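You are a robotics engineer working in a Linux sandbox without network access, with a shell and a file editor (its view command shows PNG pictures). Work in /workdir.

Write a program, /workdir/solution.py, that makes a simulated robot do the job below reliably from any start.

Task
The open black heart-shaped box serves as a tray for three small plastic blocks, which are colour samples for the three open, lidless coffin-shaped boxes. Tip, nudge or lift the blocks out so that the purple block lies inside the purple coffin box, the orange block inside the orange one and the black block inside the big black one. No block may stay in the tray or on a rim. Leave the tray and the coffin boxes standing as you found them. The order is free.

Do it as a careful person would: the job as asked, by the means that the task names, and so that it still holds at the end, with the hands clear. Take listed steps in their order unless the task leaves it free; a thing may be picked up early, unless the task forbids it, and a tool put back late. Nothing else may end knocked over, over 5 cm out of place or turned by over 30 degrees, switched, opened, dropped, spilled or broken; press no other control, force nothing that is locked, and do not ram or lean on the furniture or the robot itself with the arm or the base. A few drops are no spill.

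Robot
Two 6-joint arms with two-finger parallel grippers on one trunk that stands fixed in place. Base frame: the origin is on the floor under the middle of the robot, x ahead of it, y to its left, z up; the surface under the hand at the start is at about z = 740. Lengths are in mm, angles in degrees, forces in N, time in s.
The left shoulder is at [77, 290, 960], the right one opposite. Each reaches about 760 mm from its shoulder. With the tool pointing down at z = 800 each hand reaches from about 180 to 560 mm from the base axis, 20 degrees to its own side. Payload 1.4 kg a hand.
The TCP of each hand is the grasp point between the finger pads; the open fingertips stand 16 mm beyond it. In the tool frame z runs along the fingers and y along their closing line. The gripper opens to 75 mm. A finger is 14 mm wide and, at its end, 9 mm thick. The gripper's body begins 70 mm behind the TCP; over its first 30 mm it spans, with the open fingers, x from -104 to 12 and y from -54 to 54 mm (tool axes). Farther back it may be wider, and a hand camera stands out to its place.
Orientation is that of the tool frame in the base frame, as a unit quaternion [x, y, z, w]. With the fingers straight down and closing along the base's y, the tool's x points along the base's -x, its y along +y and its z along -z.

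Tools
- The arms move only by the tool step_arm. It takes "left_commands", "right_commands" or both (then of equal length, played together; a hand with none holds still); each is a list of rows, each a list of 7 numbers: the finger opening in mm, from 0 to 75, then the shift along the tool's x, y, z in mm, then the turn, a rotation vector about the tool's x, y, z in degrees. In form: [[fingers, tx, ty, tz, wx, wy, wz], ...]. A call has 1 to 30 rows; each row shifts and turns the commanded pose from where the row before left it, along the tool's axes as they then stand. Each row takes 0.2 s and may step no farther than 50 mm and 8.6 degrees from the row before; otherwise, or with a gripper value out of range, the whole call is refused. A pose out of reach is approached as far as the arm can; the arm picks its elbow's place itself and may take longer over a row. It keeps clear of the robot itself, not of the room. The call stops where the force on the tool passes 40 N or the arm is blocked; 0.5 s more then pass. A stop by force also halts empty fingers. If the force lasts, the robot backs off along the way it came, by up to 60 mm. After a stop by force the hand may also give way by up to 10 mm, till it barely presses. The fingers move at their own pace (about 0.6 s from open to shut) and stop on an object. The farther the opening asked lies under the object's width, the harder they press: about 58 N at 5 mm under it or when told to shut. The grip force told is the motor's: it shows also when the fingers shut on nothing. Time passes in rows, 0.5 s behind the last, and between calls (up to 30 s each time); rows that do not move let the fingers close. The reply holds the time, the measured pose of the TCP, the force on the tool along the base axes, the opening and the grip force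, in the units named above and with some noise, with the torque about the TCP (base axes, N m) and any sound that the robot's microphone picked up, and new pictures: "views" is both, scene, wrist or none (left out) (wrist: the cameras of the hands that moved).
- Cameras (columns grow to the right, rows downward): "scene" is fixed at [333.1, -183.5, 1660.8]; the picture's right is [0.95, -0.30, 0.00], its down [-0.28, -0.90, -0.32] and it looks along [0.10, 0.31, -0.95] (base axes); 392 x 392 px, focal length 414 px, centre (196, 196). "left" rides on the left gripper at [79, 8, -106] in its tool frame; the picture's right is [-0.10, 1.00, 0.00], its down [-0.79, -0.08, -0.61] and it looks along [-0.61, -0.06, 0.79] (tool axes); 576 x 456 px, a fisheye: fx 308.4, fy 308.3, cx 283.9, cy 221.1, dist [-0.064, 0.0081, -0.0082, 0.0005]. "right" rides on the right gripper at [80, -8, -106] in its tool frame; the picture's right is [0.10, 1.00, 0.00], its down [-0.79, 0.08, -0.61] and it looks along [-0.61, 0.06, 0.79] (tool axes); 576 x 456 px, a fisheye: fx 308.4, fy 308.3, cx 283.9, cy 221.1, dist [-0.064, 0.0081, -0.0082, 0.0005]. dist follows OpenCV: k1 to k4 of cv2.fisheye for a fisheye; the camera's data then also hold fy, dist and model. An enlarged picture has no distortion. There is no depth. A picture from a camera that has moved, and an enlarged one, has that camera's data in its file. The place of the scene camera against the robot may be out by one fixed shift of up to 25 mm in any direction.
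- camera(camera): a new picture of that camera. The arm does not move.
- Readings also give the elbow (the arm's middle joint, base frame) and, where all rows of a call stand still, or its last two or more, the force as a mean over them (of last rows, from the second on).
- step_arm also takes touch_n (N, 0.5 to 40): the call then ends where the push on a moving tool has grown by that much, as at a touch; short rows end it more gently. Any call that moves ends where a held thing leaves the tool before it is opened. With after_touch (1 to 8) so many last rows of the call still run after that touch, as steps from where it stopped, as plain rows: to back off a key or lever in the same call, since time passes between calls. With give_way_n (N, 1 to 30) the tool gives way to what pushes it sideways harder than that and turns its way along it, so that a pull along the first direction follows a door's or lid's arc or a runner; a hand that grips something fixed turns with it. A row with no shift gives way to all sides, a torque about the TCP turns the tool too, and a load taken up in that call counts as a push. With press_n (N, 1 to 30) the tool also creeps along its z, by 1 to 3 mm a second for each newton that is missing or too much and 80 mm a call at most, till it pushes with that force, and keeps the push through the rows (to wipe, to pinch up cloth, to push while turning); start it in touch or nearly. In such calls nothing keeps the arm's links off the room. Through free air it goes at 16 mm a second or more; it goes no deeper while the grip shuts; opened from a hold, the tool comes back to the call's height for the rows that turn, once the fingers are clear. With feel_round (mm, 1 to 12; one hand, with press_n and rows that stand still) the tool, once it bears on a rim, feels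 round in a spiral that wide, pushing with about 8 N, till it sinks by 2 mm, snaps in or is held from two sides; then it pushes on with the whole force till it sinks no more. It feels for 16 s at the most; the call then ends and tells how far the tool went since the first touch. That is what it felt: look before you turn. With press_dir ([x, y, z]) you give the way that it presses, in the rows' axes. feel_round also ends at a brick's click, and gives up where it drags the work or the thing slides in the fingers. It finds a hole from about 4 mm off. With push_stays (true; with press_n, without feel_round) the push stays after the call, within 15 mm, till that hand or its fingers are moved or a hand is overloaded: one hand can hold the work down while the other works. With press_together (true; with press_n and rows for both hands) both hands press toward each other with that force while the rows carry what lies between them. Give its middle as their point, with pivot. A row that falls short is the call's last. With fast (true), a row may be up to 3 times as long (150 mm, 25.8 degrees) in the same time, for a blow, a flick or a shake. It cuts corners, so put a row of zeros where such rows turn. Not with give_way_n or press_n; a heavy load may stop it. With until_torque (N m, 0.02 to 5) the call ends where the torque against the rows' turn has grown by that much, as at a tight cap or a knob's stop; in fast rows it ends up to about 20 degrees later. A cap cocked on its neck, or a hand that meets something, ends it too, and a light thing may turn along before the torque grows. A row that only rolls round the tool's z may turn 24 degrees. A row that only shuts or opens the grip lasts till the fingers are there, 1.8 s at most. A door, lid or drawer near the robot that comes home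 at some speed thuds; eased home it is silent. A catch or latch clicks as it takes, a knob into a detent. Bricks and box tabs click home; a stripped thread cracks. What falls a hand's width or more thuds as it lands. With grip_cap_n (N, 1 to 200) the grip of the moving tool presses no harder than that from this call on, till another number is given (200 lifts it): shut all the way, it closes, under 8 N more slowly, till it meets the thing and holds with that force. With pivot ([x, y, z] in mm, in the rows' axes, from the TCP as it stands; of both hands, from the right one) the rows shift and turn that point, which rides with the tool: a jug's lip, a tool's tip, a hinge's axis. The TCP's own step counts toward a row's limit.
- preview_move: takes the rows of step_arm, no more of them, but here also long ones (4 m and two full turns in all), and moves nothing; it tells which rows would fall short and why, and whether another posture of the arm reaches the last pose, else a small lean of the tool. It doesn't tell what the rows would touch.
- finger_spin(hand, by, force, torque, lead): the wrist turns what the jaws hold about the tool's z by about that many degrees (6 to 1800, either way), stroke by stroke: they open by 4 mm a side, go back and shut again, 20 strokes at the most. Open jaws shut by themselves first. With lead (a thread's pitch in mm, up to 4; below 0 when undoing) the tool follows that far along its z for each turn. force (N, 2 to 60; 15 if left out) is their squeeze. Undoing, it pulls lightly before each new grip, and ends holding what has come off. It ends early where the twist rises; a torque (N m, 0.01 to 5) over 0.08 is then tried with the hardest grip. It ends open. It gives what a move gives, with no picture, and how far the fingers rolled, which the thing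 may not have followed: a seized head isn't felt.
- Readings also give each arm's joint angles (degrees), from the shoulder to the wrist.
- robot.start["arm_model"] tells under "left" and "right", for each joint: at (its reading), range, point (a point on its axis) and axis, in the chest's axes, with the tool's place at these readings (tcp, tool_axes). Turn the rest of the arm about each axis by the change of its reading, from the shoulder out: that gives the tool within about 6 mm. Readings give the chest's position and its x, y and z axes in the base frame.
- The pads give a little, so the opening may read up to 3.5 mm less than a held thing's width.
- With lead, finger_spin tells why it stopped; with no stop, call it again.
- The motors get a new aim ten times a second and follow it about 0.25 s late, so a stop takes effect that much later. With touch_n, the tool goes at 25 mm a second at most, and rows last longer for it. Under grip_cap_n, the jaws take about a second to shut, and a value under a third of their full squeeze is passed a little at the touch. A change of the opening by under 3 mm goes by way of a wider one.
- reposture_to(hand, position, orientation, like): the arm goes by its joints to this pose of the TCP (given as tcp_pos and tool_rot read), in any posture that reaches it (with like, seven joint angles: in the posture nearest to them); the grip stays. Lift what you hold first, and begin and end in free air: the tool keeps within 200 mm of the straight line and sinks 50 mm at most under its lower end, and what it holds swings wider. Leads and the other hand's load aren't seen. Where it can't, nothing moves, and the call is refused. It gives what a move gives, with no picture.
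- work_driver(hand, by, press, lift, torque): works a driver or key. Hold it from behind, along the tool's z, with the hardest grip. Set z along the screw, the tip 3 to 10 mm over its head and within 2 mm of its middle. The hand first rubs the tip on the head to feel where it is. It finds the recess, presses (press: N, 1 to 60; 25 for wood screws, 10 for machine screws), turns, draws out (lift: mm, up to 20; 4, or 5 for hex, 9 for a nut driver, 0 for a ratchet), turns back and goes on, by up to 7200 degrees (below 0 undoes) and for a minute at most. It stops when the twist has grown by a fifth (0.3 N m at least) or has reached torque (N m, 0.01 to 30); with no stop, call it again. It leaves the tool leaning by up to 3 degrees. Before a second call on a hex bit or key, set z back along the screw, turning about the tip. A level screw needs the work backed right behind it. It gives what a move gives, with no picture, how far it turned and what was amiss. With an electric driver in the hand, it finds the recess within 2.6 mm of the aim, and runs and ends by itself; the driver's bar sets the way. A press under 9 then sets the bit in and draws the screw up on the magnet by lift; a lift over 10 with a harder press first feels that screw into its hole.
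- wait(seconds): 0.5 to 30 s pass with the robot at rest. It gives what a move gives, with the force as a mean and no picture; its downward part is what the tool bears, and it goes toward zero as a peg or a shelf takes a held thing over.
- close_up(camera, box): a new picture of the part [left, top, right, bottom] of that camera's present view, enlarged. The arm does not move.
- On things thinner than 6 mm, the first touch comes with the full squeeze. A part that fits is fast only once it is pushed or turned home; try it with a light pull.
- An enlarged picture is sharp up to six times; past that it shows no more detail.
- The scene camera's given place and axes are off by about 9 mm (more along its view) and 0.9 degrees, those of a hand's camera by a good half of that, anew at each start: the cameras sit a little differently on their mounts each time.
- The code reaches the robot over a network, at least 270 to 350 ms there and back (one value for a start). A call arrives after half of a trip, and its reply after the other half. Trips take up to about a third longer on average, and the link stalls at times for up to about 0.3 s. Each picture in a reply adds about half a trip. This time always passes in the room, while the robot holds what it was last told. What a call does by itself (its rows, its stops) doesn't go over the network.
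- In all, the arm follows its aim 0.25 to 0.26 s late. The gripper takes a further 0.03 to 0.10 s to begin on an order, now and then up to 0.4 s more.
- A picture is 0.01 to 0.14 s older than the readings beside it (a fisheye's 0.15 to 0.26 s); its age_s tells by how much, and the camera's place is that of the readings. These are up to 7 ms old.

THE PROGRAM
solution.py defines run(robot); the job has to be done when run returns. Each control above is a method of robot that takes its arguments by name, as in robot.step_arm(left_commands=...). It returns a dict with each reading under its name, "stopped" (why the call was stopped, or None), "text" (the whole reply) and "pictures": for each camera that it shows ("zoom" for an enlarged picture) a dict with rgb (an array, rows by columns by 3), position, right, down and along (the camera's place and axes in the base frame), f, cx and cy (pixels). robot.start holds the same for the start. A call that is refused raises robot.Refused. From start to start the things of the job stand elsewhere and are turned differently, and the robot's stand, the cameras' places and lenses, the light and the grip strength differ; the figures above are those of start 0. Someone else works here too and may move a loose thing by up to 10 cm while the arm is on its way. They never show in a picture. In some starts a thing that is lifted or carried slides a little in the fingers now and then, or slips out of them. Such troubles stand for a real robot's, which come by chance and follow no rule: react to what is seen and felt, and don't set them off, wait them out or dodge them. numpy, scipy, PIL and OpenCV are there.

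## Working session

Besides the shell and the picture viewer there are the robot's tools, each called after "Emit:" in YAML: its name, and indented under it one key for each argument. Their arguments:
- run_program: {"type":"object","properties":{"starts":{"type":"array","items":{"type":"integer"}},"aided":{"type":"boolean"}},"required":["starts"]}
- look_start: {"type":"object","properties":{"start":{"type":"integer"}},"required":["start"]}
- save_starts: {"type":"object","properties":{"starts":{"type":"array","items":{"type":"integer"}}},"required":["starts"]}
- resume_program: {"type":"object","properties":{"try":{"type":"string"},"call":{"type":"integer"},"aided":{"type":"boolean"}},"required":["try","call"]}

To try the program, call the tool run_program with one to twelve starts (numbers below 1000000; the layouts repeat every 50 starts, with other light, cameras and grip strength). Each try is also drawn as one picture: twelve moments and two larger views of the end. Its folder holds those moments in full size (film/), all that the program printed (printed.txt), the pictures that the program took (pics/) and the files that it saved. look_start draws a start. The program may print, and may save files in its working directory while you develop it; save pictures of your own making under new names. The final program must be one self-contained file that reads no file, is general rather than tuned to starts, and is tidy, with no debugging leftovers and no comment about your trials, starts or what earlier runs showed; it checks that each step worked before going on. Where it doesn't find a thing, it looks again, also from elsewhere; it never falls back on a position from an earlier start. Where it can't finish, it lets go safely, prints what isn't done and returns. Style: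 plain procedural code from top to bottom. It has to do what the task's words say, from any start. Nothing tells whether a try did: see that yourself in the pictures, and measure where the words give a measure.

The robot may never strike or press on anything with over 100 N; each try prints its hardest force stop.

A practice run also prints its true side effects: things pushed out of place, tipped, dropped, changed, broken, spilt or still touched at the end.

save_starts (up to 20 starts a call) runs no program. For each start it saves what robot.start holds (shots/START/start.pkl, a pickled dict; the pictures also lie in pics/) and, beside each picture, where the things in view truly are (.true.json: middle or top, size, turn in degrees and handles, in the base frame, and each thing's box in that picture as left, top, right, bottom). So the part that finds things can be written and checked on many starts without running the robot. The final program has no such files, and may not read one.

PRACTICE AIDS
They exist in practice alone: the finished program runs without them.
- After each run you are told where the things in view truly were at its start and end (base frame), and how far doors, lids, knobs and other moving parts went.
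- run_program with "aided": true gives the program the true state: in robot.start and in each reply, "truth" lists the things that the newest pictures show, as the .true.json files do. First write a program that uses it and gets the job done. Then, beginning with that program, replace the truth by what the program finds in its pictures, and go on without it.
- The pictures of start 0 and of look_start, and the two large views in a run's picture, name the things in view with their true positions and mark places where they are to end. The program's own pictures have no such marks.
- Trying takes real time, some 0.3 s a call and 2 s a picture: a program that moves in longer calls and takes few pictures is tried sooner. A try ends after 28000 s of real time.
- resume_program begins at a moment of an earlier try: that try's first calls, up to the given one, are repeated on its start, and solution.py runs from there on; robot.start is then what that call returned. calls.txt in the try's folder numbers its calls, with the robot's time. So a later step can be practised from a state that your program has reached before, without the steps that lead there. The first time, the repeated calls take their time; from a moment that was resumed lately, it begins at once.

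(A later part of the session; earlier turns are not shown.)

View /workdir/m.png

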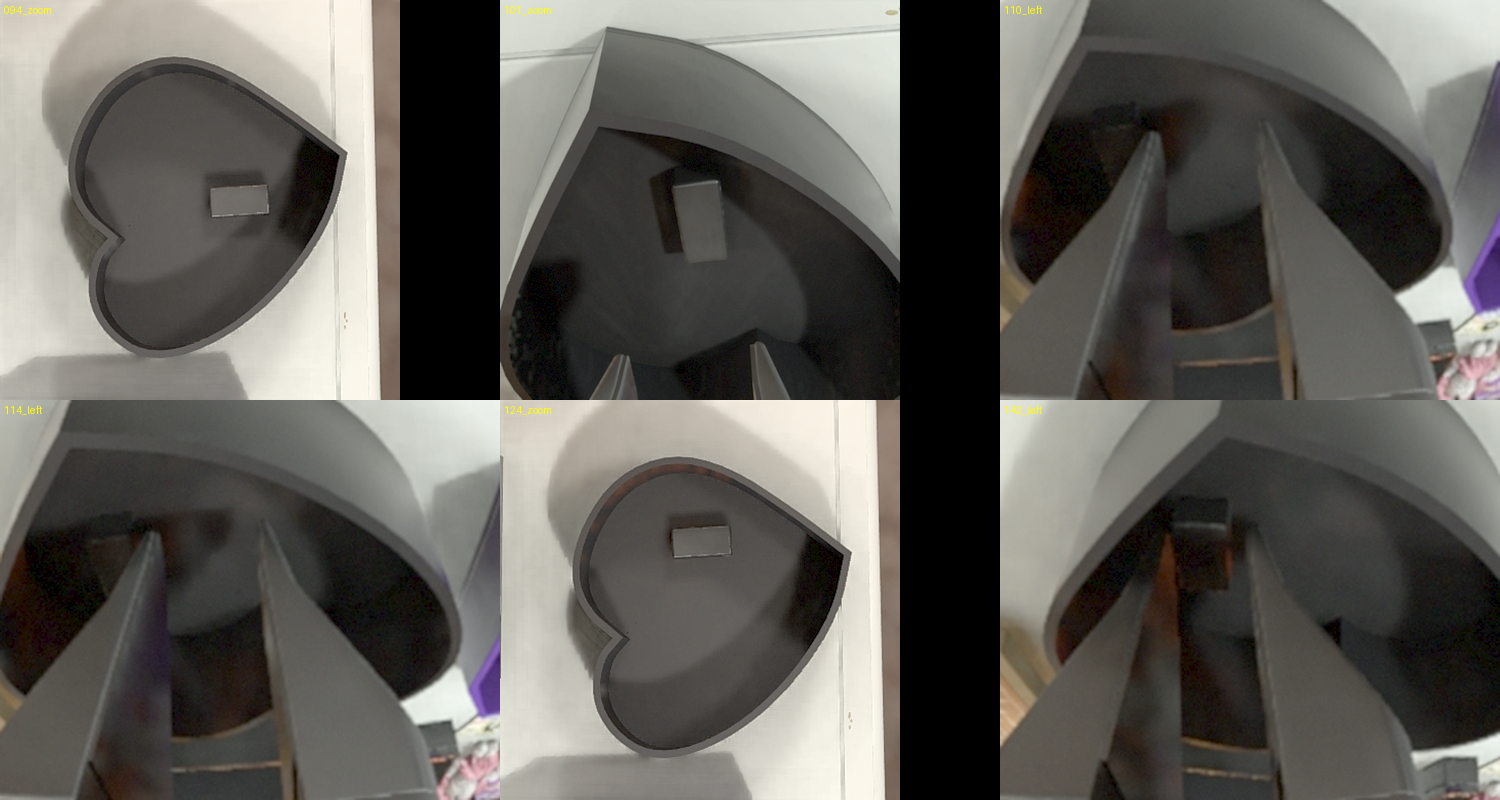

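Emit:
run_program:
  starts: [46,47,48,49,728,1229,5330,9031,20432,77734]

```text
start 46: the program ran to its end; ended at 397 s after 114 calls; force stops 0; side effects: none; picture: runs/021_start46/film.png
truly, at the start (base frame, mm): broken-off print support middle [488.0, -21.0, 748.0], turned -45.0 degrees; coffin box middle [589.0, -124.0, 759.0], turned -45.0 degrees; broken-off print support middle [523.0, -28.0, 748.0], turned -45.0 degrees; small coffin box middle [608.0, 30.0, 755.0], turned -149.0 degrees; broken-off print support middle [495.0, -56.0, 748.0], turned -45.0 degrees; small coffin box middle [379.0, -116.0, 755.0], turned -18.0 degrees; heart box middle [496.0, -28.0, 761.0], turned -135.0 degrees; tuck of the large white mailer box middle [551.0, -267.0, 806.0], turned to 86.0 degrees (shut 0.0, open 90.0); lid of the large white mailer box middle [554.0, -327.0, 817.0], turned to 192.4 degrees (shut 0.0, open 205.0); steel rod middle [563.0, -213.0, 744.0], turned -135.0 degrees; right dust flap of the large white mailer box middle [467.0, -434.0, 844.0], turned to 125.0 degrees (shut 0.0, open 200.0); gridded measuring board middle [551.0, -388.0, 752.0], turned -130.0 degrees; large white mailer box middle [559.0, -432.0, 794.0], turned -177.0 degrees; sticky note pack middle [676.0, 96.0, 744.0], turned -135.0 degrees; small coffin box lid middle [128.0, -478.0, 745.0], turned -135.0 degrees; ghost earrings on card middle [692.0, 147.0, 747.0], turned -135.0 degrees
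truly, at the end (base frame, mm): broken-off print support middle [591.0, -126.0, 748.0], turned -78.0 degrees; coffin box middle [589.0, -124.0, 759.0], turned -45.0 degrees; broken-off print support middle [602.0, 14.0, 749.0], turned -59.0 degrees; small coffin box middle [608.0, 30.0, 755.0], turned -149.0 degrees; broken-off print support middle [385.0, -102.0, 748.0], turned -114.0 degrees; small coffin box middle [379.0, -116.0, 755.0], turned -18.0 degrees; right dust flap of the large white mailer box middle [467.0, -434.0, 844.0], turned to 125.0 degrees (shut 0.0, open 200.0); lid of the large white mailer box middle [554.0, -327.0, 817.0], turned to 192.4 degrees (shut 0.0, open 205.0); tuck of the large white mailer box middle [551.0, -267.0, 806.0], turned to 86.0 degrees (shut 0.0, open 90.0); large white mailer box middle [559.0, -432.0, 794.0], turned -177.0 degrees; gridded measuring board middle [551.0, -388.0, 752.0], turned -130.0 degrees; small coffin box lid middle [128.0, -478.0, 745.0], turned -135.0 degrees; right dust flap of the brown mailer box middle [412.0, -618.0, 810.0], turned to 96.0 degrees (shut 0.0, open 200.0); tuck of the brown mailer box middle [503.0, -622.0, 884.0], turned to 78.0 degrees (shut 0.0, open 90.0); left dust flap of the large white mailer box middle [640.0, -426.0, 848.0], turned to 96.0 degrees (shut 0.0, open 200.0); power key of the postal scale middle [261.0, -607.0, 759.0], slid to -0.0 (shut 0.0, open 2.0)
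truly, parts that move: tuck of the large white mailer box turns from 0 (shut) to 90 (open) degrees: 86 at the start, 86 to 86 on the way, 86 at the end; lid of the large white mailer box turns from 0 (shut) to 205 (open) degrees: 192.4 at the start, 192.4 to 192.4 on the way, 192.4 at the end; right dust flap of the large white mailer box turns from 0 (shut) to 200 (open) degrees: 125 at the start, 125 to 125 on the way, 125 at the end; right dust flap of the brown mailer box turns from 0 (shut) to 200 (open) degrees: 96 at the start, 96 to 96 on the way, 96 at the end; tuck of the brown mailer box turns from 0 (shut) to 90 (open) degrees: 78 at the start, 78 to 78 on the way, 78 at the end; left dust flap of the large white mailer box turns from 0 (shut) to 200 (open) degrees: 96 at the start, 96 to 96 on the way, 96 at the end; pill case lid turns from 0 (shut) to 115 (open) degrees: -0 at the start, -0 to -0 on the way, -0 at the end; power key of the postal scale slides from 0 (shut) to 2 (open) mm: -0 at the start, -0 to -0 on the way, -0 at the end
The purple block is seen in its coffin box.
The orange block is seen in its coffin box.
The black block is seen in its coffin box.

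start 47: the program ran to its end; ended at 352 s after 103 calls; force stops 0; side effects: none; picture: runs/021_start47/film.png
truly, at the start (base frame, mm): broken-off print support middle [488.0, 50.0, 748.0], turned -45.0 degrees; coffin box middle [589.0, -53.0, 759.0], turned -45.0 degrees; broken-off print support middle [523.0, 43.0, 748.0], turned -45.0 degrees; small coffin box middle [573.0, 139.0, 755.0], turned 53.0 degrees; broken-off print support middle [495.0, 14.0, 748.0], turned -45.0 degrees; small coffin box middle [371.0, -54.0, 755.0], turned -10.0 degrees; heart box middle [496.0, 43.0, 761.0], turned -135.0 degrees; right dust flap of the large white mailer box middle [467.0, -363.0, 844.0], turned to 125.0 degrees (shut 0.0, open 200.0); tuck of the large white mailer box middle [551.0, -196.0, 806.0], turned to 86.0 degrees (shut 0.0, open 90.0); lid of the large white mailer box middle [554.0, -256.0, 817.0], turned to 192.4 degrees (shut 0.0, open 205.0); steel rod middle [563.0, -142.0, 744.0], turned -135.0 degrees; large white mailer box middle [559.0, -361.0, 794.0], turned -177.0 degrees; gridded measuring board middle [551.0, -317.0, 752.0], turned -130.0 degrees; small coffin box lid middle [128.0, -407.0, 745.0], turned -135.0 degrees; left dust flap of the large white mailer box middle [640.0, -355.0, 848.0], turned to 96.0 degrees (shut 0.0, open 200.0); sticky note pack middle [676.0, 167.0, 744.0], turned -135.0 degrees
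truly, at the end (base frame, mm): broken-off print support middle [610.0, -43.0, 748.0], turned -40.0 degrees; coffin box middle [589.0, -53.0, 759.0], turned -45.0 degrees; broken-off print support middle [564.0, 154.0, 748.0], turned -30.0 degrees; small coffin box middle [573.0, 141.0, 755.0], turned 52.0 degrees; broken-off print support middle [376.0, -33.0, 749.0], turned -40.0 degrees; small coffin box middle [371.0, -54.0, 755.0], turned -10.0 degrees; right dust flap of the large white mailer box middle [467.0, -363.0, 844.0], turned to 125.0 degrees (shut 0.0, open 200.0); right dust flap of the brown mailer box middle [412.0, -547.0, 810.0], turned to 96.0 degrees (shut 0.0, open 200.0); tuck of the brown mailer box middle [503.0, -551.0, 884.0], turned to 78.0 degrees (shut 0.0, open 90.0); lid of the large white mailer box middle [554.0, -256.0, 817.0], turned to 192.4 degrees (shut 0.0, open 205.0); power key of the postal scale middle [261.0, -537.0, 759.0], slid to -0.0 (shut 0.0, open 2.0); large white mailer box middle [559.0, -361.0, 794.0], turned -177.0 degrees; lid of the brown mailer box middle [496.0, -558.0, 834.0], turned to 104.0 degrees (shut 0.0, open 205.0); small coffin box lid middle [128.0, -407.0, 745.0], turned -135.0 degrees; tuck of the large white mailer box middle [551.0, -196.0, 806.0], turned to 86.0 degrees (shut 0.0, open 90.0); gridded measuring board middle [551.0, -317.0, 752.0], turned -130.0 degrees
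truly, parts that move: right dust flap of the large white mailer box turns from 0 (shut) to 200 (open) degrees: 125 at the start, 125 to 125 on the way, 125 at the end; tuck of the large white mailer box turns from 0 (shut) to 90 (open) degrees: 86 at the start, 86 to 86 on the way, 86 at the end; lid of the large white mailer box turns from 0 (shut) to 205 (open) degrees: 192.4 at the start, 192.4 to 192.4 on the way, 192.4 at the end; left dust flap of the large white mailer box turns from 0 (shut) to 200 (open) degrees: 96 at the start, 96 to 96 on the way, 96 at the end; right dust flap of the brown mailer box turns from 0 (shut) to 200 (open) degrees: 96 at the start, 96 to 96 on the way, 96 at the end; tuck of the brown mailer box turns from 0 (shut) to 90 (open) degrees: 78 at the start, 78 to 78 on the way, 78 at the end; power key of the postal scale slides from 0 (shut) to 2 (open) mm: -0 at the start, -0 to -0 on the way, -0 at the end; lid of the brown mailer box turns from 0 (shut) to 205 (open) degrees: 104 at the start, 104 to 104 on the way, 104 at the end
The purple block is seen in its coffin box.
The orange block is seen in its coffin box.
The black block is seen in its coffin box.

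start 48: the program ran to its end; ended at 339 s after 97 calls; force stops 0; side effects: none; picture: runs/021_start48/film.png
truly, at the start (base frame, mm): broken-off print support middle [523.0, 85.0, 748.0], turned -45.0 degrees; coffin box middle [625.0, -18.0, 759.0], turned -45.0 degrees; broken-off print support middle [559.0, 78.0, 748.0], turned -45.0 degrees; small coffin box middle [660.0, 139.0, 755.0], turned 50.0 degrees; broken-off print support middle [530.0, 49.0, 748.0], turned -45.0 degrees; small coffin box middle [365.0, -54.0, 755.0], turned 7.0 degrees; heart box middle [531.0, 78.0, 761.0], turned -135.0 degrees; right dust flap of the large white mailer box middle [502.0, -328.0, 844.0], turned to 125.0 degrees (shut 0.0, open 200.0); tuck of the large white mailer box middle [586.0, -161.0, 806.0], turned to 86.0 degrees (shut 0.0, open 90.0); lid of the large white mailer box middle [589.0, -221.0, 817.0], turned to 192.4 degrees (shut 0.0, open 205.0); small coffin box lid middle [164.0, -372.0, 745.0], turned -135.0 degrees; steel rod middle [599.0, -107.0, 744.0], turned -135.0 degrees; gridded measuring board middle [587.0, -282.0, 752.0], turned -130.0 degrees; large white mailer box middle [594.0, -326.0, 794.0], turned -177.0 degrees
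truly, at the end (base frame, mm): broken-off print support middle [651.0, -9.0, 748.0], turned -37.0 degrees; coffin box middle [625.0, -18.0, 759.0], turned -45.0 degrees; broken-off print support middle [653.0, 149.0, 748.0], turned -33.0 degrees; small coffin box middle [660.0, 139.0, 755.0], turned 50.0 degrees; broken-off print support middle [362.0, -33.0, 748.0], turned -88.0 degrees; small coffin box middle [365.0, -54.0, 755.0], turned 7.0 degrees; right dust flap of the large white mailer box middle [502.0, -328.0, 844.0], turned to 125.0 degrees (shut 0.0, open 200.0); right dust flap of the brown mailer box middle [447.0, -512.0, 810.0], turned to 96.0 degrees (shut 0.0, open 200.0); power key of the postal scale middle [296.0, -501.0, 759.0], slid to -0.0 (shut 0.0, open 2.0); small coffin box lid middle [164.0, -372.0, 745.0], turned -135.0 degrees; tuck of the brown mailer box middle [538.0, -516.0, 884.0], turned to 78.0 degrees (shut 0.0, open 90.0); lid of the brown mailer box middle [532.0, -522.0, 834.0], turned to 104.0 degrees (shut 0.0, open 205.0); lid of the large white mailer box middle [589.0, -221.0, 817.0], turned to 192.4 degrees (shut 0.0, open 205.0); large white mailer box middle [594.0, -326.0, 794.0], turned -177.0 degrees; small coffin box lid middle [90.0, -445.0, 745.0], turned -135.0 degrees; postal scale tare button middle [218.0, -579.0, 759.0], slid to -0.0 (shut 0.0, open 2.0)
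truly, parts that move: right dust flap of the large white mailer box turns from 0 (shut) to 200 (open) degrees: 125 at the start, 125 to 125 on the way, 125 at the end; tuck of the large white mailer box turns from 0 (shut) to 90 (open) degrees: 86 at the start, 86 to 86 on the way, 86 at the end; lid of the large white mailer box turns from 0 (shut) to 205 (open) degrees: 192.4 at the start, 192.4 to 192.4 on the way, 192.4 at the end; right dust flap of the brown mailer box turns from 0 (shut) to 200 (open) degrees: 96 at the start, 96 to 96 on the way, 96 at the end; power key of the postal scale slides from 0 (shut) to 2 (open) mm: -0 at the start, -0 to -0 on the way, -0 at the end; tuck of the brown mailer box turns from 0 (shut) to 90 (open) degrees: 78 at the start, 78 to 78 on the way, 78 at the end; lid of the brown mailer box turns from 0 (shut) to 205 (open) degrees: 104 at the start, 104 to 104 on the way, 104 at the end; postal scale tare button slides from 0 (shut) to 2 (open) mm: -0 at the start, -0 to -0 on the way, -0 at the end
The purple block is seen in its coffin box.
The orange block is seen in its coffin box.
The black block is seen in its coffin box.

start 49: the program ran to its end; ended at 1228 s after 414 calls; force stops 0; side effects: none; picture: runs/021_start49/film.png
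truly, at the start (base frame, mm): broken-off print support middle [488.0, 49.0, 748.0], turned -45.0 degrees; coffin box middle [589.0, -54.0, 759.0], turned -45.0 degrees; broken-off print support middle [523.0, 42.0, 748.0], turned -45.0 degrees; small coffin box middle [588.0, 123.0, 755.0], turned -135.0 degrees; broken-off print support middle [495.0, 14.0, 748.0], turned -45.0 degrees; small coffin box middle [348.0, -88.0, 755.0], turned -53.0 degrees; heart box middle [496.0, 43.0, 761.0], turned -135.0 degrees; tuck of the large white mailer box middle [551.0, -196.0, 806.0], turned to 86.0 degrees (shut 0.0, open 90.0); right dust flap of the large white mailer box middle [467.0, -364.0, 844.0], turned to 125.0 degrees (shut 0.0, open 200.0); lid of the large white mailer box middle [554.0, -256.0, 817.0], turned to 192.4 degrees (shut 0.0, open 205.0); steel rod middle [563.0, -142.0, 744.0], turned -135.0 degrees; small coffin box lid middle [128.0, -407.0, 745.0], turned -135.0 degrees; sticky note pack middle [676.0, 167.0, 744.0], turned -135.0 degrees
truly, at the end (base frame, mm): broken-off print support middle [615.0, -46.0, 748.0], turned -43.0 degrees; coffin box middle [589.0, -54.0, 759.0], turned -45.0 degrees; broken-off print support middle [608.0, 114.0, 748.0], turned -85.0 degrees; small coffin box middle [588.0, 123.0, 755.0], turned -135.0 degrees; broken-off print support middle [372.0, -77.0, 749.0], turned -91.0 degrees; small coffin box middle [348.0, -88.0, 755.0], turned -53.0 degrees; right dust flap of the large white mailer box middle [467.0, -364.0, 844.0], turned to 125.0 degrees (shut 0.0, open 200.0); right dust flap of the brown mailer box middle [412.0, -547.0, 810.0], turned to 96.0 degrees (shut 0.0, open 200.0); lid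 of the large white mailer box middle [554.0, -256.0, 817.0], turned to 192.4 degrees (shut 0.0, open 205.0); tuck of the brown mailer box middle [503.0, -551.0, 884.0], turned to 78.0 degrees (shut 0.0, open 90.0); power key of the postal scale middle [261.0, -537.0, 759.0], slid to -0.0 (shut 0.0, open 2.0); large white mailer box middle [559.0, -361.0, 794.0], turned -177.0 degrees; tuck of the large white mailer box middle [551.0, -196.0, 806.0], turned to 86.0 degrees (shut 0.0, open 90.0); small coffin box lid middle [128.0, -407.0, 745.0], turned -135.0 degrees; lid of the brown mailer box middle [496.0, -558.0, 834.0], turned to 104.0 degrees (shut 0.0, open 205.0); gridded measuring board middle [551.0, -317.0, 752.0], turned -130.0 degrees
truly, parts that move: tuck of the large white mailer box turns from 0 (shut) to 90 (open) degrees: 86 at the start, 86 to 86 on the way, 86 at the end; right dust flap of the large white mailer box turns from 0 (shut) to 200 (open) degrees: 125 at the start, 125 to 125 on the way, 125 at the end; lid of the large white mailer box turns from 0 (shut) to 205 (open) degrees: 192.4 at the start, 192.4 to 192.4 on the way, 192.4 at the end; right dust flap of the brown mailer box turns from 0 (shut) to 200 (open) degrees: 96 at the start, 96 to 96 on the way, 96 at the end; tuck of the brown mailer box turns from 0 (shut) to 90 (open) degrees: 78 at the start, 78 to 78 on the way, 78 at the end; power key of the postal scale slides from 0 (shut) to 2 (open) mm: -0 at the start, -0 to -0 on the way, -0 at the end; lid of the brown mailer box turns from 0 (shut) to 205 (open) degrees: 104 at the start, 104 to 104 on the way, 104 at the end; pill case lid turns from 0 (shut) to 115 (open) degrees: -0 at the start, -0 to -0 on the way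, -0 at the end
Not done: the purple block is not in its coffin box.
The orange block is seen in its coffin box.
The black block is seen in its coffin box.

start 728: the program ran to its end; ended at 384 s after 109 calls; force stops 0; side effects: none; picture: runs/021_start728/film.png
truly, at the start (base frame, mm): broken-off print support middle [488.0, 50.0, 748.0], turned -45.0 degrees; coffin box middle [589.0, -53.0, 759.0], turned -45.0 degrees; broken-off print support middle [523.0, 43.0, 748.0], turned -45.0 degrees; small coffin box middle [573.0, 132.0, 755.0], turned 36.0 degrees; broken-off print support middle [495.0, 14.0, 748.0], turned -45.0 degrees; small coffin box middle [379.0, -40.0, 755.0], turned -143.0 degrees; heart box middle [496.0, 43.0, 761.0], turned -135.0 degrees; tuck of the large white mailer box middle [551.0, -196.0, 806.0], turned to 86.0 degrees (shut 0.0, open 90.0); right dust flap of the large white mailer box middle [467.0, -363.0, 844.0], turned to 125.0 degrees (shut 0.0, open 200.0); lid of the large white mailer box middle [554.0, -256.0, 817.0], turned to 192.4 degrees (shut 0.0, open 205.0); steel rod middle [563.0, -142.0, 744.0], turned -135.0 degrees; small coffin box lid middle [128.0, -407.0, 745.0], turned -135.0 degrees; sticky note pack middle [676.0, 167.0, 744.0], turned -135.0 degrees
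truly, at the end (base frame, mm): broken-off print support middle [612.0, -42.0, 748.0], turned -27.0 degrees; coffin box middle [589.0, -53.0, 759.0], turned -45.0 degrees; broken-off print support middle [572.0, 145.0, 748.0], turned -50.0 degrees; small coffin box middle [574.0, 133.0, 755.0], turned 35.0 degrees; broken-off print support middle [387.0, -54.0, 749.0], turned -134.0 degrees; small coffin box middle [379.0, -40.0, 755.0], turned -143.0 degrees; right dust flap of the large white mailer box middle [467.0, -363.0, 844.0], turned to 125.0 degrees (shut 0.0, open 200.0); right dust flap of the brown mailer box middle [412.0, -547.0, 810.0], turned to 96.0 degrees (shut 0.0, open 200.0); lid of the large white mailer box middle [554.0, -256.0, 817.0], turned to 192.4 degrees (shut 0.0, open 205.0); tuck of the brown mailer box middle [503.0, -551.0, 884.0], turned to 78.0 degrees (shut 0.0, open 90.0); power key of the postal scale middle [261.0, -537.0, 759.0], slid to -0.0 (shut 0.0, open 2.0); large white mailer box middle [559.0, -361.0, 794.0], turned -177.0 degrees; small coffin box lid middle [128.0, -407.0, 745.0], turned -135.0 degrees; tuck of the large white mailer box middle [551.0, -196.0, 806.0], turned to 86.0 degrees (shut 0.0, open 90.0); lid of the brown mailer box middle [496.0, -558.0, 834.0], turned to 104.0 degrees (shut 0.0, open 205.0); gridded measuring board middle [551.0, -317.0, 752.0], turned -130.0 degrees
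truly, parts that move: tuck of the large white mailer box turns from 0 (shut) to 90 (open) degrees: 86 at the start, 86 to 86 on the way, 86 at the end; right dust flap of the large white mailer box turns from 0 (shut) to 200 (open) degrees: 125 at the start, 125 to 125 on the way, 125 at the end; lid of the large white mailer box turns from 0 (shut) to 205 (open) degrees: 192.4 at the start, 192.4 to 192.4 on the way, 192.4 at the end; right dust flap of the brown mailer box turns from 0 (shut) to 200 (open) degrees: 96 at the start, 96 to 96 on the way, 96 at the end; tuck of the brown mailer box turns from 0 (shut) to 90 (open) degrees: 78 at the start, 78 to 78 on the way, 78 at the end; power key of the postal scale slides from 0 (shut) to 2 (open) mm: -0 at the start, -0 to -0 on the way, -0 at the end; lid of the brown mailer box turns from 0 (shut) to 205 (open) degrees: 104 at the start, 104 to 104 on the way, 104 at the end; pill case lid turns from 0 (shut) to 115 (open) degrees: -0 at the start, -0 to -0 on the way, -0 at the end
The purple block is seen in its coffin box.
The orange block is seen in its coffin box.
The black block is seen in its coffin box.

start 1229: the program ran to its end; ended at 388 s after 114 calls; force stops 0; side effects: none; picture: runs/021_start1229/film.png
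truly, at the start (base frame, mm): broken-off print support middle [488.0, 50.0, 748.0], turned -45.0 degrees; coffin box middle [589.0, -53.0, 759.0], turned -45.0 degrees; broken-off print support middle [523.0, 43.0, 748.0], turned -45.0 degrees; small coffin box middle [588.0, 123.0, 755.0], turned -135.0 degrees; broken-off print support middle [495.0, 14.0, 748.0], turned -45.0 degrees; small coffin box middle [333.0, -110.0, 755.0], turned -31.0 degrees; tuck of the large white mailer box middle [551.0, -196.0, 806.0], turned to 86.0 degrees (shut 0.0, open 90.0); right dust flap of the large white mailer box middle [467.0, -363.0, 844.0], turned to 125.0 degrees (shut 0.0, open 200.0); lid of the large white mailer box middle [554.0, -256.0, 817.0], turned to 192.4 degrees (shut 0.0, open 205.0); heart box middle [496.0, 43.0, 761.0], turned -135.0 degrees; steel rod middle [563.0, -142.0, 744.0], turned -135.0 degrees; gridded measuring board middle [551.0, -317.0, 752.0], turned -130.0 degrees; large white mailer box middle [559.0, -361.0, 794.0], turned -177.0 degrees; small coffin box lid middle [128.0, -407.0, 745.0], turned -135.0 degrees; left dust flap of the large white mailer box middle [640.0, -355.0, 848.0], turned to 96.0 degrees (shut 0.0, open 200.0)
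truly, at the end (base frame, mm): broken-off print support middle [618.0, -49.0, 748.0], turned -4.0 degrees; coffin box middle [589.0, -53.0, 759.0], turned -45.0 degrees; broken-off print support middle [595.0, 116.0, 748.0], turned -32.0 degrees; small coffin box middle [588.0, 123.0, 755.0], turned -135.0 degrees; broken-off print support middle [341.0, -93.0, 748.0], turned -113.0 degrees; small coffin box middle [333.0, -110.0, 755.0], turned -31.0 degrees; right dust flap of the large white mailer box middle [467.0, -363.0, 844.0], turned to 125.0 degrees (shut 0.0, open 200.0); right dust flap of the brown mailer box middle [412.0, -547.0, 810.0], turned to 96.0 degrees (shut 0.0, open 200.0); lid of the large white mailer box middle [554.0, -256.0, 817.0], turned to 192.4 degrees (shut 0.0, open 205.0); tuck of the brown mailer box middle [503.0, -551.0, 884.0], turned to 78.0 degrees (shut 0.0, open 90.0); power key of the postal scale middle [261.0, -537.0, 759.0], slid to -0.0 (shut 0.0, open 2.0); large white mailer box middle [559.0, -361.0, 794.0], turned -177.0 degrees; small coffin box lid middle [128.0, -407.0, 745.0], turned -135.0 degrees; tuck of the large white mailer box middle [551.0, -196.0, 806.0], turned to 86.0 degrees (shut 0.0, open 90.0); lid of the brown mailer box middle [496.0, -558.0, 834.0], turned to 104.0 degrees (shut 0.0, open 205.0); gridded measuring board middle [551.0, -317.0, 752.0], turned -130.0 degrees
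truly, parts that move: tuck of the large white mailer box turns from 0 (shut) to 90 (open) degrees: 86 at the start, 86 to 86 on the way, 86 at the end; right dust flap of the large white mailer box turns from 0 (shut) to 200 (open) degrees: 125 at the start, 125 to 125 on the way, 125 at the end; lid of the large white mailer box turns from 0 (shut) to 205 (open) degrees: 192.4 at the start, 192.4 to 192.4 on the way, 192.4 at the end; left dust flap of the large white mailer box turns from 0 (shut) to 200 (open) degrees: 96 at the start, 96 to 96 on the way, 96 at the end; right dust flap of the brown mailer box turns from 0 (shut) to 200 (open) degrees: 96 at the start, 96 to 96 on the way, 96 at the end; tuck of the brown mailer box turns from 0 (shut) to 90 (open) degrees: 78 at the start, 78 to 78 on the way, 78 at the end; power key of the postal scale slides from 0 (shut) to 2 (open) mm: -0 at the start, -0 to -0 on the way, -0 at the end; lid of the brown mailer box turns from 0 (shut) to 205 (open) degrees: 104 at the start, 104 to 104 on the way, 104 at the end
The purple block is seen in its coffin box.
The orange block is seen in its coffin box.
The black block is seen in its coffin box.

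start 5330: the program ran to its end; ended at 405 s after 120 calls; force stops 0; side effects: none; picture: runs/021_start5330/film.png
truly, at the start (base frame, mm): broken-off print support middle [488.0, 50.0, 748.0], turned -45.0 degrees; coffin box middle [589.0, -53.0, 759.0], turned -45.0 degrees; broken-off print support middle [523.0, 43.0, 748.0], turned -45.0 degrees; small coffin box middle [578.0, 120.0, 755.0], turned -142.0 degrees; broken-off print support middle [495.0, 14.0, 748.0], turned -45.0 degrees; small coffin box middle [359.0, -77.0, 755.0], turned 132.0 degrees; tuck of the large white mailer box middle [551.0, -196.0, 806.0], turned to 86.0 degrees (shut 0.0, open 90.0); heart box middle [496.0, 43.0, 761.0], turned -135.0 degrees; right dust flap of the large white mailer box middle [467.0, -363.0, 844.0], turned to 125.0 degrees (shut 0.0, open 200.0); lid of the large white mailer box middle [554.0, -256.0, 817.0], turned to 192.4 degrees (shut 0.0, open 205.0); steel rod middle [563.0, -142.0, 744.0], turned -135.0 degrees; gridded measuring board middle [551.0, -317.0, 752.0], turned -130.0 degrees; large white mailer box middle [559.0, -361.0, 794.0], turned -177.0 degrees; small coffin box lid middle [128.0, -407.0, 745.0], turned -135.0 degrees; left dust flap of the large white mailer box middle [640.0, -355.0, 848.0], turned to 96.0 degrees (shut 0.0, open 200.0); sticky note pack middle [676.0, 167.0, 744.0], turned -135.0 degrees
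truly, at the end (base frame, mm): broken-off print support middle [608.0, -51.0, 748.0], turned -59.0 degrees; coffin box middle [589.0, -53.0, 759.0], turned -45.0 degrees; broken-off print support middle [592.0, 111.0, 748.0], turned -49.0 degrees; small coffin box middle [578.0, 120.0, 755.0], turned -142.0 degrees; broken-off print support middle [342.0, -81.0, 748.0], turned -46.0 degrees; small coffin box middle [357.0, -74.0, 755.0], turned 133.0 degrees; right dust flap of the large white mailer box middle [467.0, -363.0, 844.0], turned to 125.0 degrees (shut 0.0, open 200.0); right dust flap of the brown mailer box middle [412.0, -547.0, 810.0], turned to 96.0 degrees (shut 0.0, open 200.0); lid of the large white mailer box middle [554.0, -256.0, 817.0], turned to 192.4 degrees (shut 0.0, open 205.0); tuck of the brown mailer box middle [503.0, -551.0, 884.0], turned to 78.0 degrees (shut 0.0, open 90.0); power key of the postal scale middle [261.0, -537.0, 759.0], slid to -0.0 (shut 0.0, open 2.0); large white mailer box middle [559.0, -361.0, 794.0], turned -177.0 degrees; small coffin box lid middle [128.0, -407.0, 745.0], turned -135.0 degrees; tuck of the large white mailer box middle [551.0, -196.0, 806.0], turned to 86.0 degrees (shut 0.0, open 90.0); lid of the brown mailer box middle [496.0, -558.0, 834.0], turned to 104.0 degrees (shut 0.0, open 205.0); gridded measuring board middle [551.0, -317.0, 752.0], turned -130.0 degrees
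truly, parts that move: tuck of the large white mailer box turns from 0 (shut) to 90 (open) degrees: 86 at the start, 86 to 86 on the way, 86 at the end; right dust flap of the large white mailer box turns from 0 (shut) to 200 (open) degrees: 125 at the start, 125 to 125 on the way, 125 at the end; lid of the large white mailer box turns from 0 (shut) to 205 (open) degrees: 192.4 at the start, 192.4 to 192.4 on the way, 192.4 at the end; left dust flap of the large white mailer box turns from 0 (shut) to 200 (open) degrees: 96 at the start, 96 to 96 on the way, 96 at the end; right dust flap of the brown mailer box turns from 0 (shut) to 200 (open) degrees: 96 at the start, 96 to 96 on the way, 96 at the end; tuck of the brown mailer box turns from 0 (shut) to 90 (open) degrees: 78 at the start, 78 to 78 on the way, 78 at the end; power key of the postal scale slides from 0 (shut) to 2 (open) mm: -0 at the start, -0 to -0 on the way, -0 at the end; lid of the brown mailer box turns from 0 (shut) to 205 (open) degrees: 104 at the start, 104 to 104 on the way, 104 at the end
The purple block is seen in its coffin box.
The orange block is seen in its coffin box.
The black block is seen in its coffin box.

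start 9031: the program ran to its end; ended at 370 s after 109 calls; force stops 0; side effects: none; picture: runs/021_start9031/film.png
truly, at the start (base frame, mm): broken-off print support middle [523.0, 85.0, 748.0], turned -45.0 degrees; coffin box middle [654.0, -27.0, 759.0], turned 34.0 degrees; broken-off print support middle [559.0, 78.0, 748.0], turned -45.0 degrees; small coffin box middle [623.0, 159.0, 755.0], turned -135.0 degrees; broken-off print support middle [530.0, 49.0, 748.0], turned -45.0 degrees; small coffin box middle [424.0, -34.0, 755.0], turned 122.0 degrees; right dust flap of the large white mailer box middle [502.0, -328.0, 844.0], turned to 125.0 degrees (shut 0.0, open 200.0); tuck of the large white mailer box middle [586.0, -161.0, 806.0], turned to 86.0 degrees (shut 0.0, open 90.0); lid of the large white mailer box middle [589.0, -221.0, 817.0], turned to 192.4 degrees (shut 0.0, open 205.0); steel rod middle [599.0, -107.0, 744.0], turned -135.0 degrees; heart box middle [531.0, 78.0, 761.0], turned -135.0 degrees; small coffin box lid middle [164.0, -372.0, 745.0], turned -135.0 degrees; large white mailer box middle [594.0, -326.0, 794.0], turned -177.0 degrees; gridded measuring board middle [587.0, -282.0, 752.0], turned -130.0 degrees; left dust flap of the large white mailer box middle [676.0, -320.0, 848.0], turned to 96.0 degrees (shut 0.0, open 200.0); power key of the postal scale middle [296.0, -501.0, 759.0], slid to -0.0 (shut 0.0, open 2.0)
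truly, at the end (base frame, mm): broken-off print support middle [655.0, -30.0, 749.0], turned 12.0 degrees; coffin box middle [653.0, -26.0, 759.0], turned 34.0 degrees; broken-off print support middle [636.0, 149.0, 748.0], turned -37.0 degrees; small coffin box middle [622.0, 156.0, 755.0], turned -135.0 degrees; broken-off print support middle [400.0, -45.0, 748.0], turned 27.0 degrees; small coffin box middle [422.0, -33.0, 755.0], turned 121.0 degrees; right dust flap of the large white mailer box middle [502.0, -328.0, 844.0], turned to 125.0 degrees (shut 0.0, open 200.0); right dust flap of the brown mailer box middle [447.0, -512.0, 810.0], turned to 96.0 degrees (shut 0.0, open 200.0); power key of the postal scale middle [296.0, -501.0, 759.0], slid to -0.0 (shut 0.0, open 2.0); small coffin box lid middle [164.0, -372.0, 745.0], turned -135.0 degrees; tuck of the brown mailer box middle [538.0, -516.0, 884.0], turned to 78.0 degrees (shut 0.0, open 90.0); lid of the brown mailer box middle [532.0, -522.0, 834.0], turned to 104.0 degrees (shut 0.0, open 205.0); lid of the large white mailer box middle [589.0, -221.0, 817.0], turned to 192.4 degrees (shut 0.0, open 205.0); large white mailer box middle [594.0, -326.0, 794.0], turned -177.0 degrees; postal scale tare button middle [218.0, -579.0, 759.0], slid to -0.0 (shut 0.0, open 2.0); postal scale middle [318.0, -601.0, 749.0], turned -135.0 degrees
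truly, parts that move: right dust flap of the large white mailer box turns from 0 (shut) to 200 (open) degrees: 125 at the start, 125 to 125 on the way, 125 at the end; tuck of the large white mailer box turns from 0 (shut) to 90 (open) degrees: 86 at the start, 86 to 86 on the way, 86 at the end; lid of the large white mailer box turns from 0 (shut) to 205 (open) degrees: 192.4 at the start, 192.4 to 192.4 on the way, 192.4 at the end; left dust flap of the large white mailer box turns from 0 (shut) to 200 (open) degrees: 96 at the start, 96 to 96 on the way, 96 at the end; power key of the postal scale slides from 0 (shut) to 2 (open) mm: -0 at the start, -0 to -0 on the way, -0 at the end; right dust flap of the brown mailer box turns from 0 (shut) to 200 (open) degrees: 96 at the start, 96 to 96 on the way, 96 at the end; tuck of the brown mailer box turns from 0 (shut) to 90 (open) degrees: 78 at the start, 78 to 78 on the way, 78 at the end; lid of the brown mailer box turns from 0 (shut) to 205 (open) degrees: 104 at the start, 104 to 104 on the way, 104 at the end
The purple block is seen in its coffin box.
The orange block is seen in its coffin box.
The black block is seen in its coffin box.

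start 20432: the program ran to its end; ended at 335 s after 99 calls; force stops 0; side effects: none; picture: runs/021_start20432/film.png
truly, at the start (base frame, mm): broken-off print support middle [453.0, 14.0, 748.0], turned -45.0 degrees; coffin box middle [554.0, -89.0, 759.0], turned -45.0 degrees; broken-off print support middle [488.0, 7.0, 748.0], turned -45.0 degrees; small coffin box middle [557.0, 95.0, 755.0], turned 48.0 degrees; broken-off print support middle [460.0, -21.0, 748.0], turned -45.0 degrees; small coffin box middle [352.0, -87.0, 755.0], turned 166.0 degrees; heart box middle [461.0, 8.0, 761.0], turned -135.0 degrees; tuck of the large white mailer box middle [515.0, -232.0, 806.0], turned to 86.0 degrees (shut 0.0, open 90.0); lid of the large white mailer box middle [518.0, -291.0, 817.0], turned to 192.4 degrees (shut 0.0, open 205.0); right dust flap of the large white mailer box middle [432.0, -399.0, 844.0], turned to 125.0 degrees (shut 0.0, open 200.0); steel rod middle [528.0, -178.0, 744.0], turned -135.0 degrees; sticky note pack middle [641.0, 132.0, 744.0], turned -135.0 degrees; ghost earrings on card middle [657.0, 182.0, 747.0], turned -135.0 degrees; skull charm middle [676.0, 80.0, 743.0], turned -135.0 degrees; skull jar badge middle [675.0, 0.0, 742.0], turned -135.0 degrees
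truly, at the end (base frame, mm): broken-off print support middle [576.0, -73.0, 748.0], turned -55.0 degrees; coffin box middle [554.0, -89.0, 759.0], turned -45.0 degrees; broken-off print support middle [544.0, 110.0, 748.0], turned -41.0 degrees; small coffin box middle [557.0, 95.0, 755.0], turned 48.0 degrees; broken-off print support middle [348.0, -89.0, 748.0], turned -108.0 degrees; small coffin box middle [352.0, -87.0, 755.0], turned 166.0 degrees; right dust flap of the large white mailer box middle [432.0, -399.0, 844.0], turned to 125.0 degrees (shut 0.0, open 200.0); lid of the large white mailer box middle [518.0, -291.0, 817.0], turned to 192.4 degrees (shut 0.0, open 205.0); tuck of the large white mailer box middle [515.0, -232.0, 806.0], turned to 86.0 degrees (shut 0.0, open 90.0); large white mailer box middle [523.0, -397.0, 794.0], turned -177.0 degrees; tuck of the brown mailer box middle [468.0, -586.0, 884.0], turned to 78.0 degrees (shut 0.0, open 90.0); right dust flap of the brown mailer box middle [376.0, -583.0, 810.0], turned to 96.0 degrees (shut 0.0, open 200.0); gridded measuring board middle [516.0, -352.0, 752.0], turned -130.0 degrees; left dust flap of the large white mailer box middle [605.0, -391.0, 848.0], turned to 96.0 degrees (shut 0.0, open 200.0); lid of the brown mailer box middle [461.0, -593.0, 834.0], turned to 104.0 degrees (shut 0.0, open 205.0); power key of the postal scale middle [226.0, -572.0, 759.0], slid to -0.0 (shut 0.0, open 2.0)
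truly, parts that move: tuck of the large white mailer box turns from 0 (shut) to 90 (open) degrees: 86 at the start, 86 to 86 on the way, 86 at the end; lid of the large white mailer box turns from 0 (shut) to 205 (open) degrees: 192.4 at the start, 192.4 to 192.4 on the way, 192.4 at the end; right dust flap of the large white mailer box turns from 0 (shut) to 200 (open) degrees: 125 at the start, 125 to 125 on the way, 125 at the end; tuck of the brown mailer box turns from 0 (shut) to 90 (open) degrees: 78 at the start, 78 to 78 on the way, 78 at the end; right dust flap of the brown mailer box turns from 0 (shut) to 200 (open) degrees: 96 at the start, 96 to 96 on the way, 96 at the end; left dust flap of the large white mailer box turns from 0 (shut) to 200 (open) degrees: 96 at the start, 96 to 96 on the way, 96 at the end; lid of the brown mailer box turns from 0 (shut) to 205 (open) degrees: 104 at the start, 104 to 104 on the way, 104 at the end; power key of the postal scale slides from 0 (shut) to 2 (open) mm: -0 at the start, -0 to -0 on the way, -0 at the end
The purple block is seen in its coffin box.
The orange block is seen in its coffin box.
The black block is seen in its coffin box.

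start 77734: the program ran to its end; ended at 361 s after 105 calls; force stops 0; side effects: none; picture: runs/021_start77734/film.png
truly, at the start (base frame, mm): broken-off print support middle [453.0, 14.0, 748.0], turned -45.0 degrees; coffin box middle [554.0, -89.0, 759.0], turned -45.0 degrees; broken-off print support middle [488.0, 7.0, 748.0], turned -45.0 degrees; small coffin box middle [554.0, 60.0, 755.0], turned -135.0 degrees; broken-off print support middle [460.0, -21.0, 748.0], turned -45.0 degrees; small coffin box middle [311.0, -113.0, 755.0], turned -27.0 degrees; tuck of the large white mailer box middle [515.0, -232.0, 806.0], turned to 86.0 degrees (shut 0.0, open 90.0); heart box middle [461.0, 8.0, 761.0], turned -135.0 degrees; lid of the large white mailer box middle [518.0, -291.0, 817.0], turned to 192.4 degrees (shut 0.0, open 205.0); right dust flap of the large white mailer box middle [432.0, -399.0, 844.0], turned to 125.0 degrees (shut 0.0, open 200.0); steel rod middle [528.0, -178.0, 744.0], turned -135.0 degrees; gridded measuring board middle [516.0, -352.0, 752.0], turned -130.0 degrees; large white mailer box middle [523.0, -396.0, 794.0], turned -177.0 degrees; sticky note pack middle [641.0, 132.0, 744.0], turned -135.0 degrees; left dust flap of the large white mailer box middle [605.0, -391.0, 848.0], turned to 96.0 degrees (shut 0.0, open 200.0); ghost earrings on card middle [657.0, 183.0, 747.0], turned -135.0 degrees
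truly, at the end (base frame, mm): broken-off print support middle [567.0, -74.0, 748.0], turned -46.0 degrees; coffin box middle [554.0, -89.0, 759.0], turned -45.0 degrees; broken-off print support middle [564.0, 42.0, 748.0], turned -11.0 degrees; small coffin box middle [554.0, 60.0, 755.0], turned -135.0 degrees; broken-off print support middle [323.0, -96.0, 748.0], turned -136.0 degrees; small coffin box middle [311.0, -113.0, 755.0], turned -26.0 degrees; right dust flap of the large white mailer box middle [432.0, -399.0, 844.0], turned to 125.0 degrees (shut 0.0, open 200.0); lid of the large white mailer box middle [518.0, -291.0, 817.0], turned to 192.4 degrees (shut 0.0, open 205.0); tuck of the large white mailer box middle [515.0, -232.0, 806.0], turned to 86.0 degrees (shut 0.0, open 90.0); large white mailer box middle [523.0, -396.0, 794.0], turned -177.0 degrees; tuck of the brown mailer box middle [468.0, -586.0, 884.0], turned to 78.0 degrees (shut 0.0, open 90.0); right dust flap of the brown mailer box middle [377.0, -582.0, 810.0], turned to 96.0 degrees (shut 0.0, open 200.0); gridded measuring board middle [516.0, -352.0, 752.0], turned -130.0 degrees; left dust flap of the large white mailer box middle [605.0, -391.0, 848.0], turned to 96.0 degrees (shut 0.0, open 200.0); lid of the brown mailer box middle [461.0, -593.0, 834.0], turned to 104.0 degrees (shut 0.0, open 205.0); power key of the postal scale middle [226.0, -572.0, 759.0], slid to -0.0 (shut 0.0, open 2.0)
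truly, parts that move: tuck of the large white mailer box turns from 0 (shut) to 90 (open) degrees: 86 at the start, 86 to 86 on the way, 86 at the end; lid of the large white mailer box turns from 0 (shut) to 205 (open) degrees: 192.4 at the start, 192.4 to 192.4 on the way, 192.4 at the end; right dust flap of the large white mailer box turns from 0 (shut) to 200 (open) degrees: 125 at the start, 125 to 125 on the way, 125 at the end; left dust flap of the large white mailer box turns from 0 (shut) to 200 (open) degrees: 96 at the start, 96 to 96 on the way, 96 at the end; pill case lid turns from 0 (shut) to 115 (open) degrees: -0 at the start, -0 to -0 on the way, -0 at the end; tuck of the brown mailer box turns from 0 (shut) to 90 (open) degrees: 78 at the start, 78 to 78 on the way, 78 at the end; right dust flap of the brown mailer box turns from 0 (shut) to 200 (open) degrees: 96 at the start, 96 to 96 on the way, 96 at the end; lid of the brown mailer box turns from 0 (shut) to 205 (open) degrees: 104 at the start, 104 to 104 on the way, 104 at the end
The purple block is seen in its coffin box.
The orange block is seen in its coffin box.
The black block is seen in its coffin box.
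```

View /workdir/runs/021_start49/film.png

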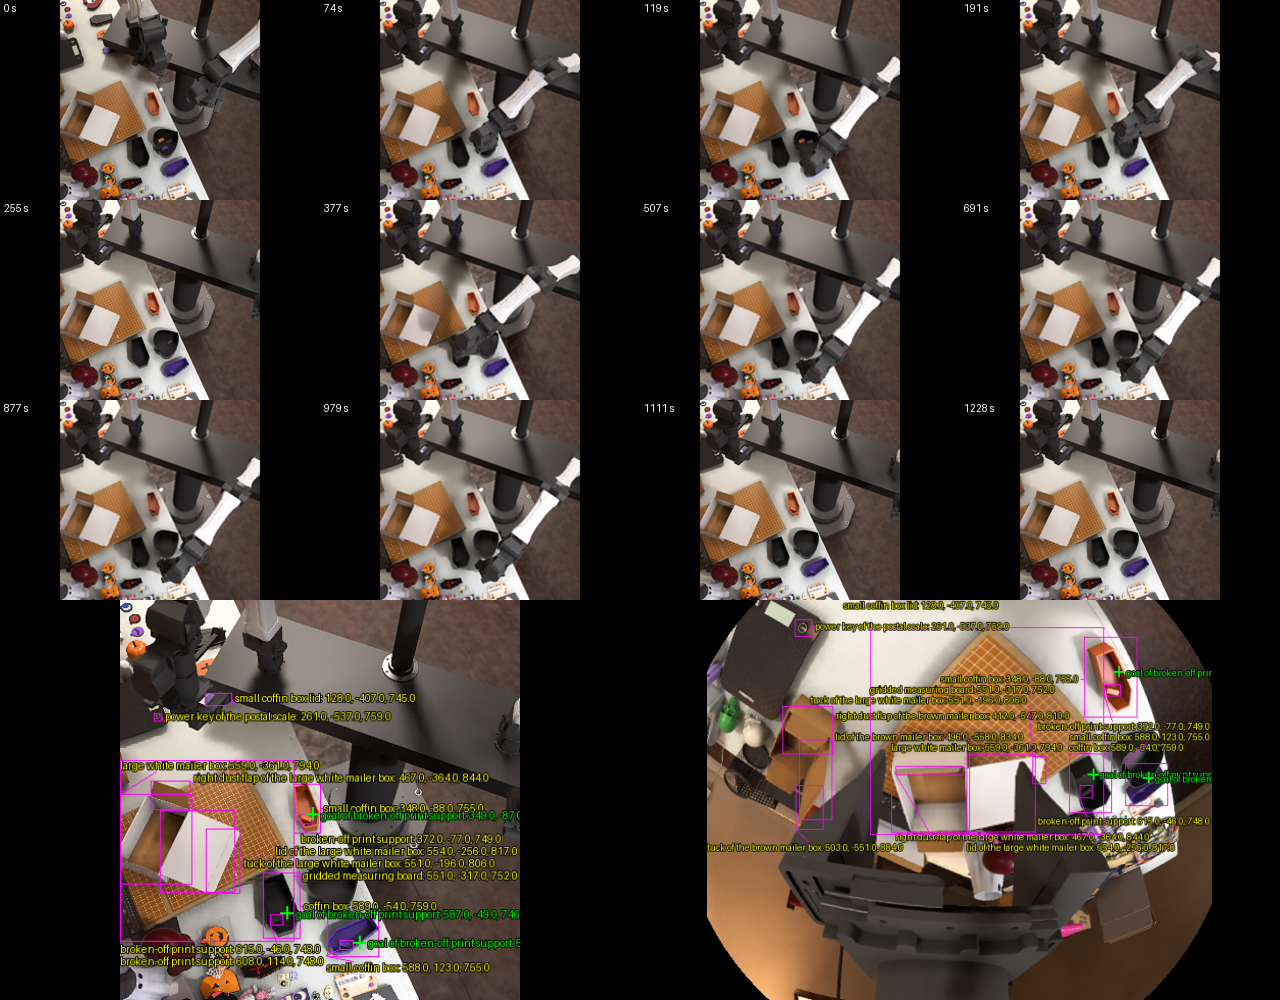

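```bash
cd /workdir/runs/021_start49 && awk '{c=substr($4,1,2); if(c=="re") printf "\n%s@%s ", $1,$2; else printf "%s", (c=="st"?"s":c=="ca"?"C":"z")} END{print ""}' calls.txt; ls pics | grep png | head -70 | sed 's/.png//' | tr '\n' ' '
```

```text
1@1.4 
2@3.0 CzzzzssCzCsCzssssCssssssssCsssCsssssssCsss
45@142.8 CzzzzzzzzzzsCzsssssssCsCsssCssCsss
80@254.1 CzzzzzzzzzzsCzssssssCssssCsssCssCssss
118@382.3 CzzzzzzzzzsCzssssCssCsssss
145@469.8 CzzzzzzzzzzsCzsssssssCssCssssss
177@556.6 CzzzzzzzzzzsCzsssssssssCssssCssssss
213@650.4 CzzzzzzzzzzsCzssssCsCsssssss
242@732.1 CzzzzzzzzzzsCzssssCsCssssss
270@825.2 CzzzzzzzzzzsCzsssssssssCsCsssss
302@925.8 CzzzzzzzzzzsCzsssssssssCssssCsssss
337@1023.4 CzzzzzzzzzzsCzsssssssCssCsssss
368@1110.7 CzzzzzzzzzzsCzsssssCsssssCssssssss
403@1207.3 Czzzzzzzzzz
000_left 000_right 000_scene 003_scene 004_zoom 005_zoom 006_zoom 008_zoom 012_left 013_zoom 014_left 017_left 018_zoom 025_left 037_left 043_left 053_left 060_scene 061_zoom 062_zoom 063_zoom 064_zoom 065_zoom 067_zoom 068_zoom 069_zoom 070_zoom 071_zoom 074_left 075_zoom 085_left 087_left 092_left 096_left 102_scene 103_zoom 104_zoom 105_zoom 106_zoom 107_zoom 109_zoom 110_zoom 111_zoom 112_zoom 113_zoom 116_left 117_zoom 125_left 131_left 136_left 139_left 146_scene 147_zoom 148_zoom 149_zoom 150_zoom 151_zoom 153_zoom 154_zoom 155_zoom 156_zoom 159_left 160_zoom 165_left 169_left 176_scene 177_zoom 178_zoom 179_zoom 180_zoom 
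```

```bash
cd /workdir/runs/021_start49 && python - <<'E'
from PIL import Image, ImageDraw
names=('003_scene','146_scene','148_zoom','151_zoom','153_zoom','154_zoom','155_zoom','156_zoom','160_zoom','169_left')
m=Image.new('RGB',(1500,600))
for k,s in enumerate(names):
    i=Image.open('pics/%s.png'%s).convert('RGB')
    if 'scene' in s: i=i.crop((100,220,280,392))
    if 'left' in s: i=i.crop((150,90,430,370))
    i=i.resize((300,300),Image.LANCZOS).point(lambda v:int(255*(v/255)**0.8))
    ImageDraw.Draw(i).text((4,4),s,fill=(255,255,0))
    m.paste(i,(300*(k%5),300*(k//5)))
m.save('/workdir/m.png')
E
```

```text
(no output)
```

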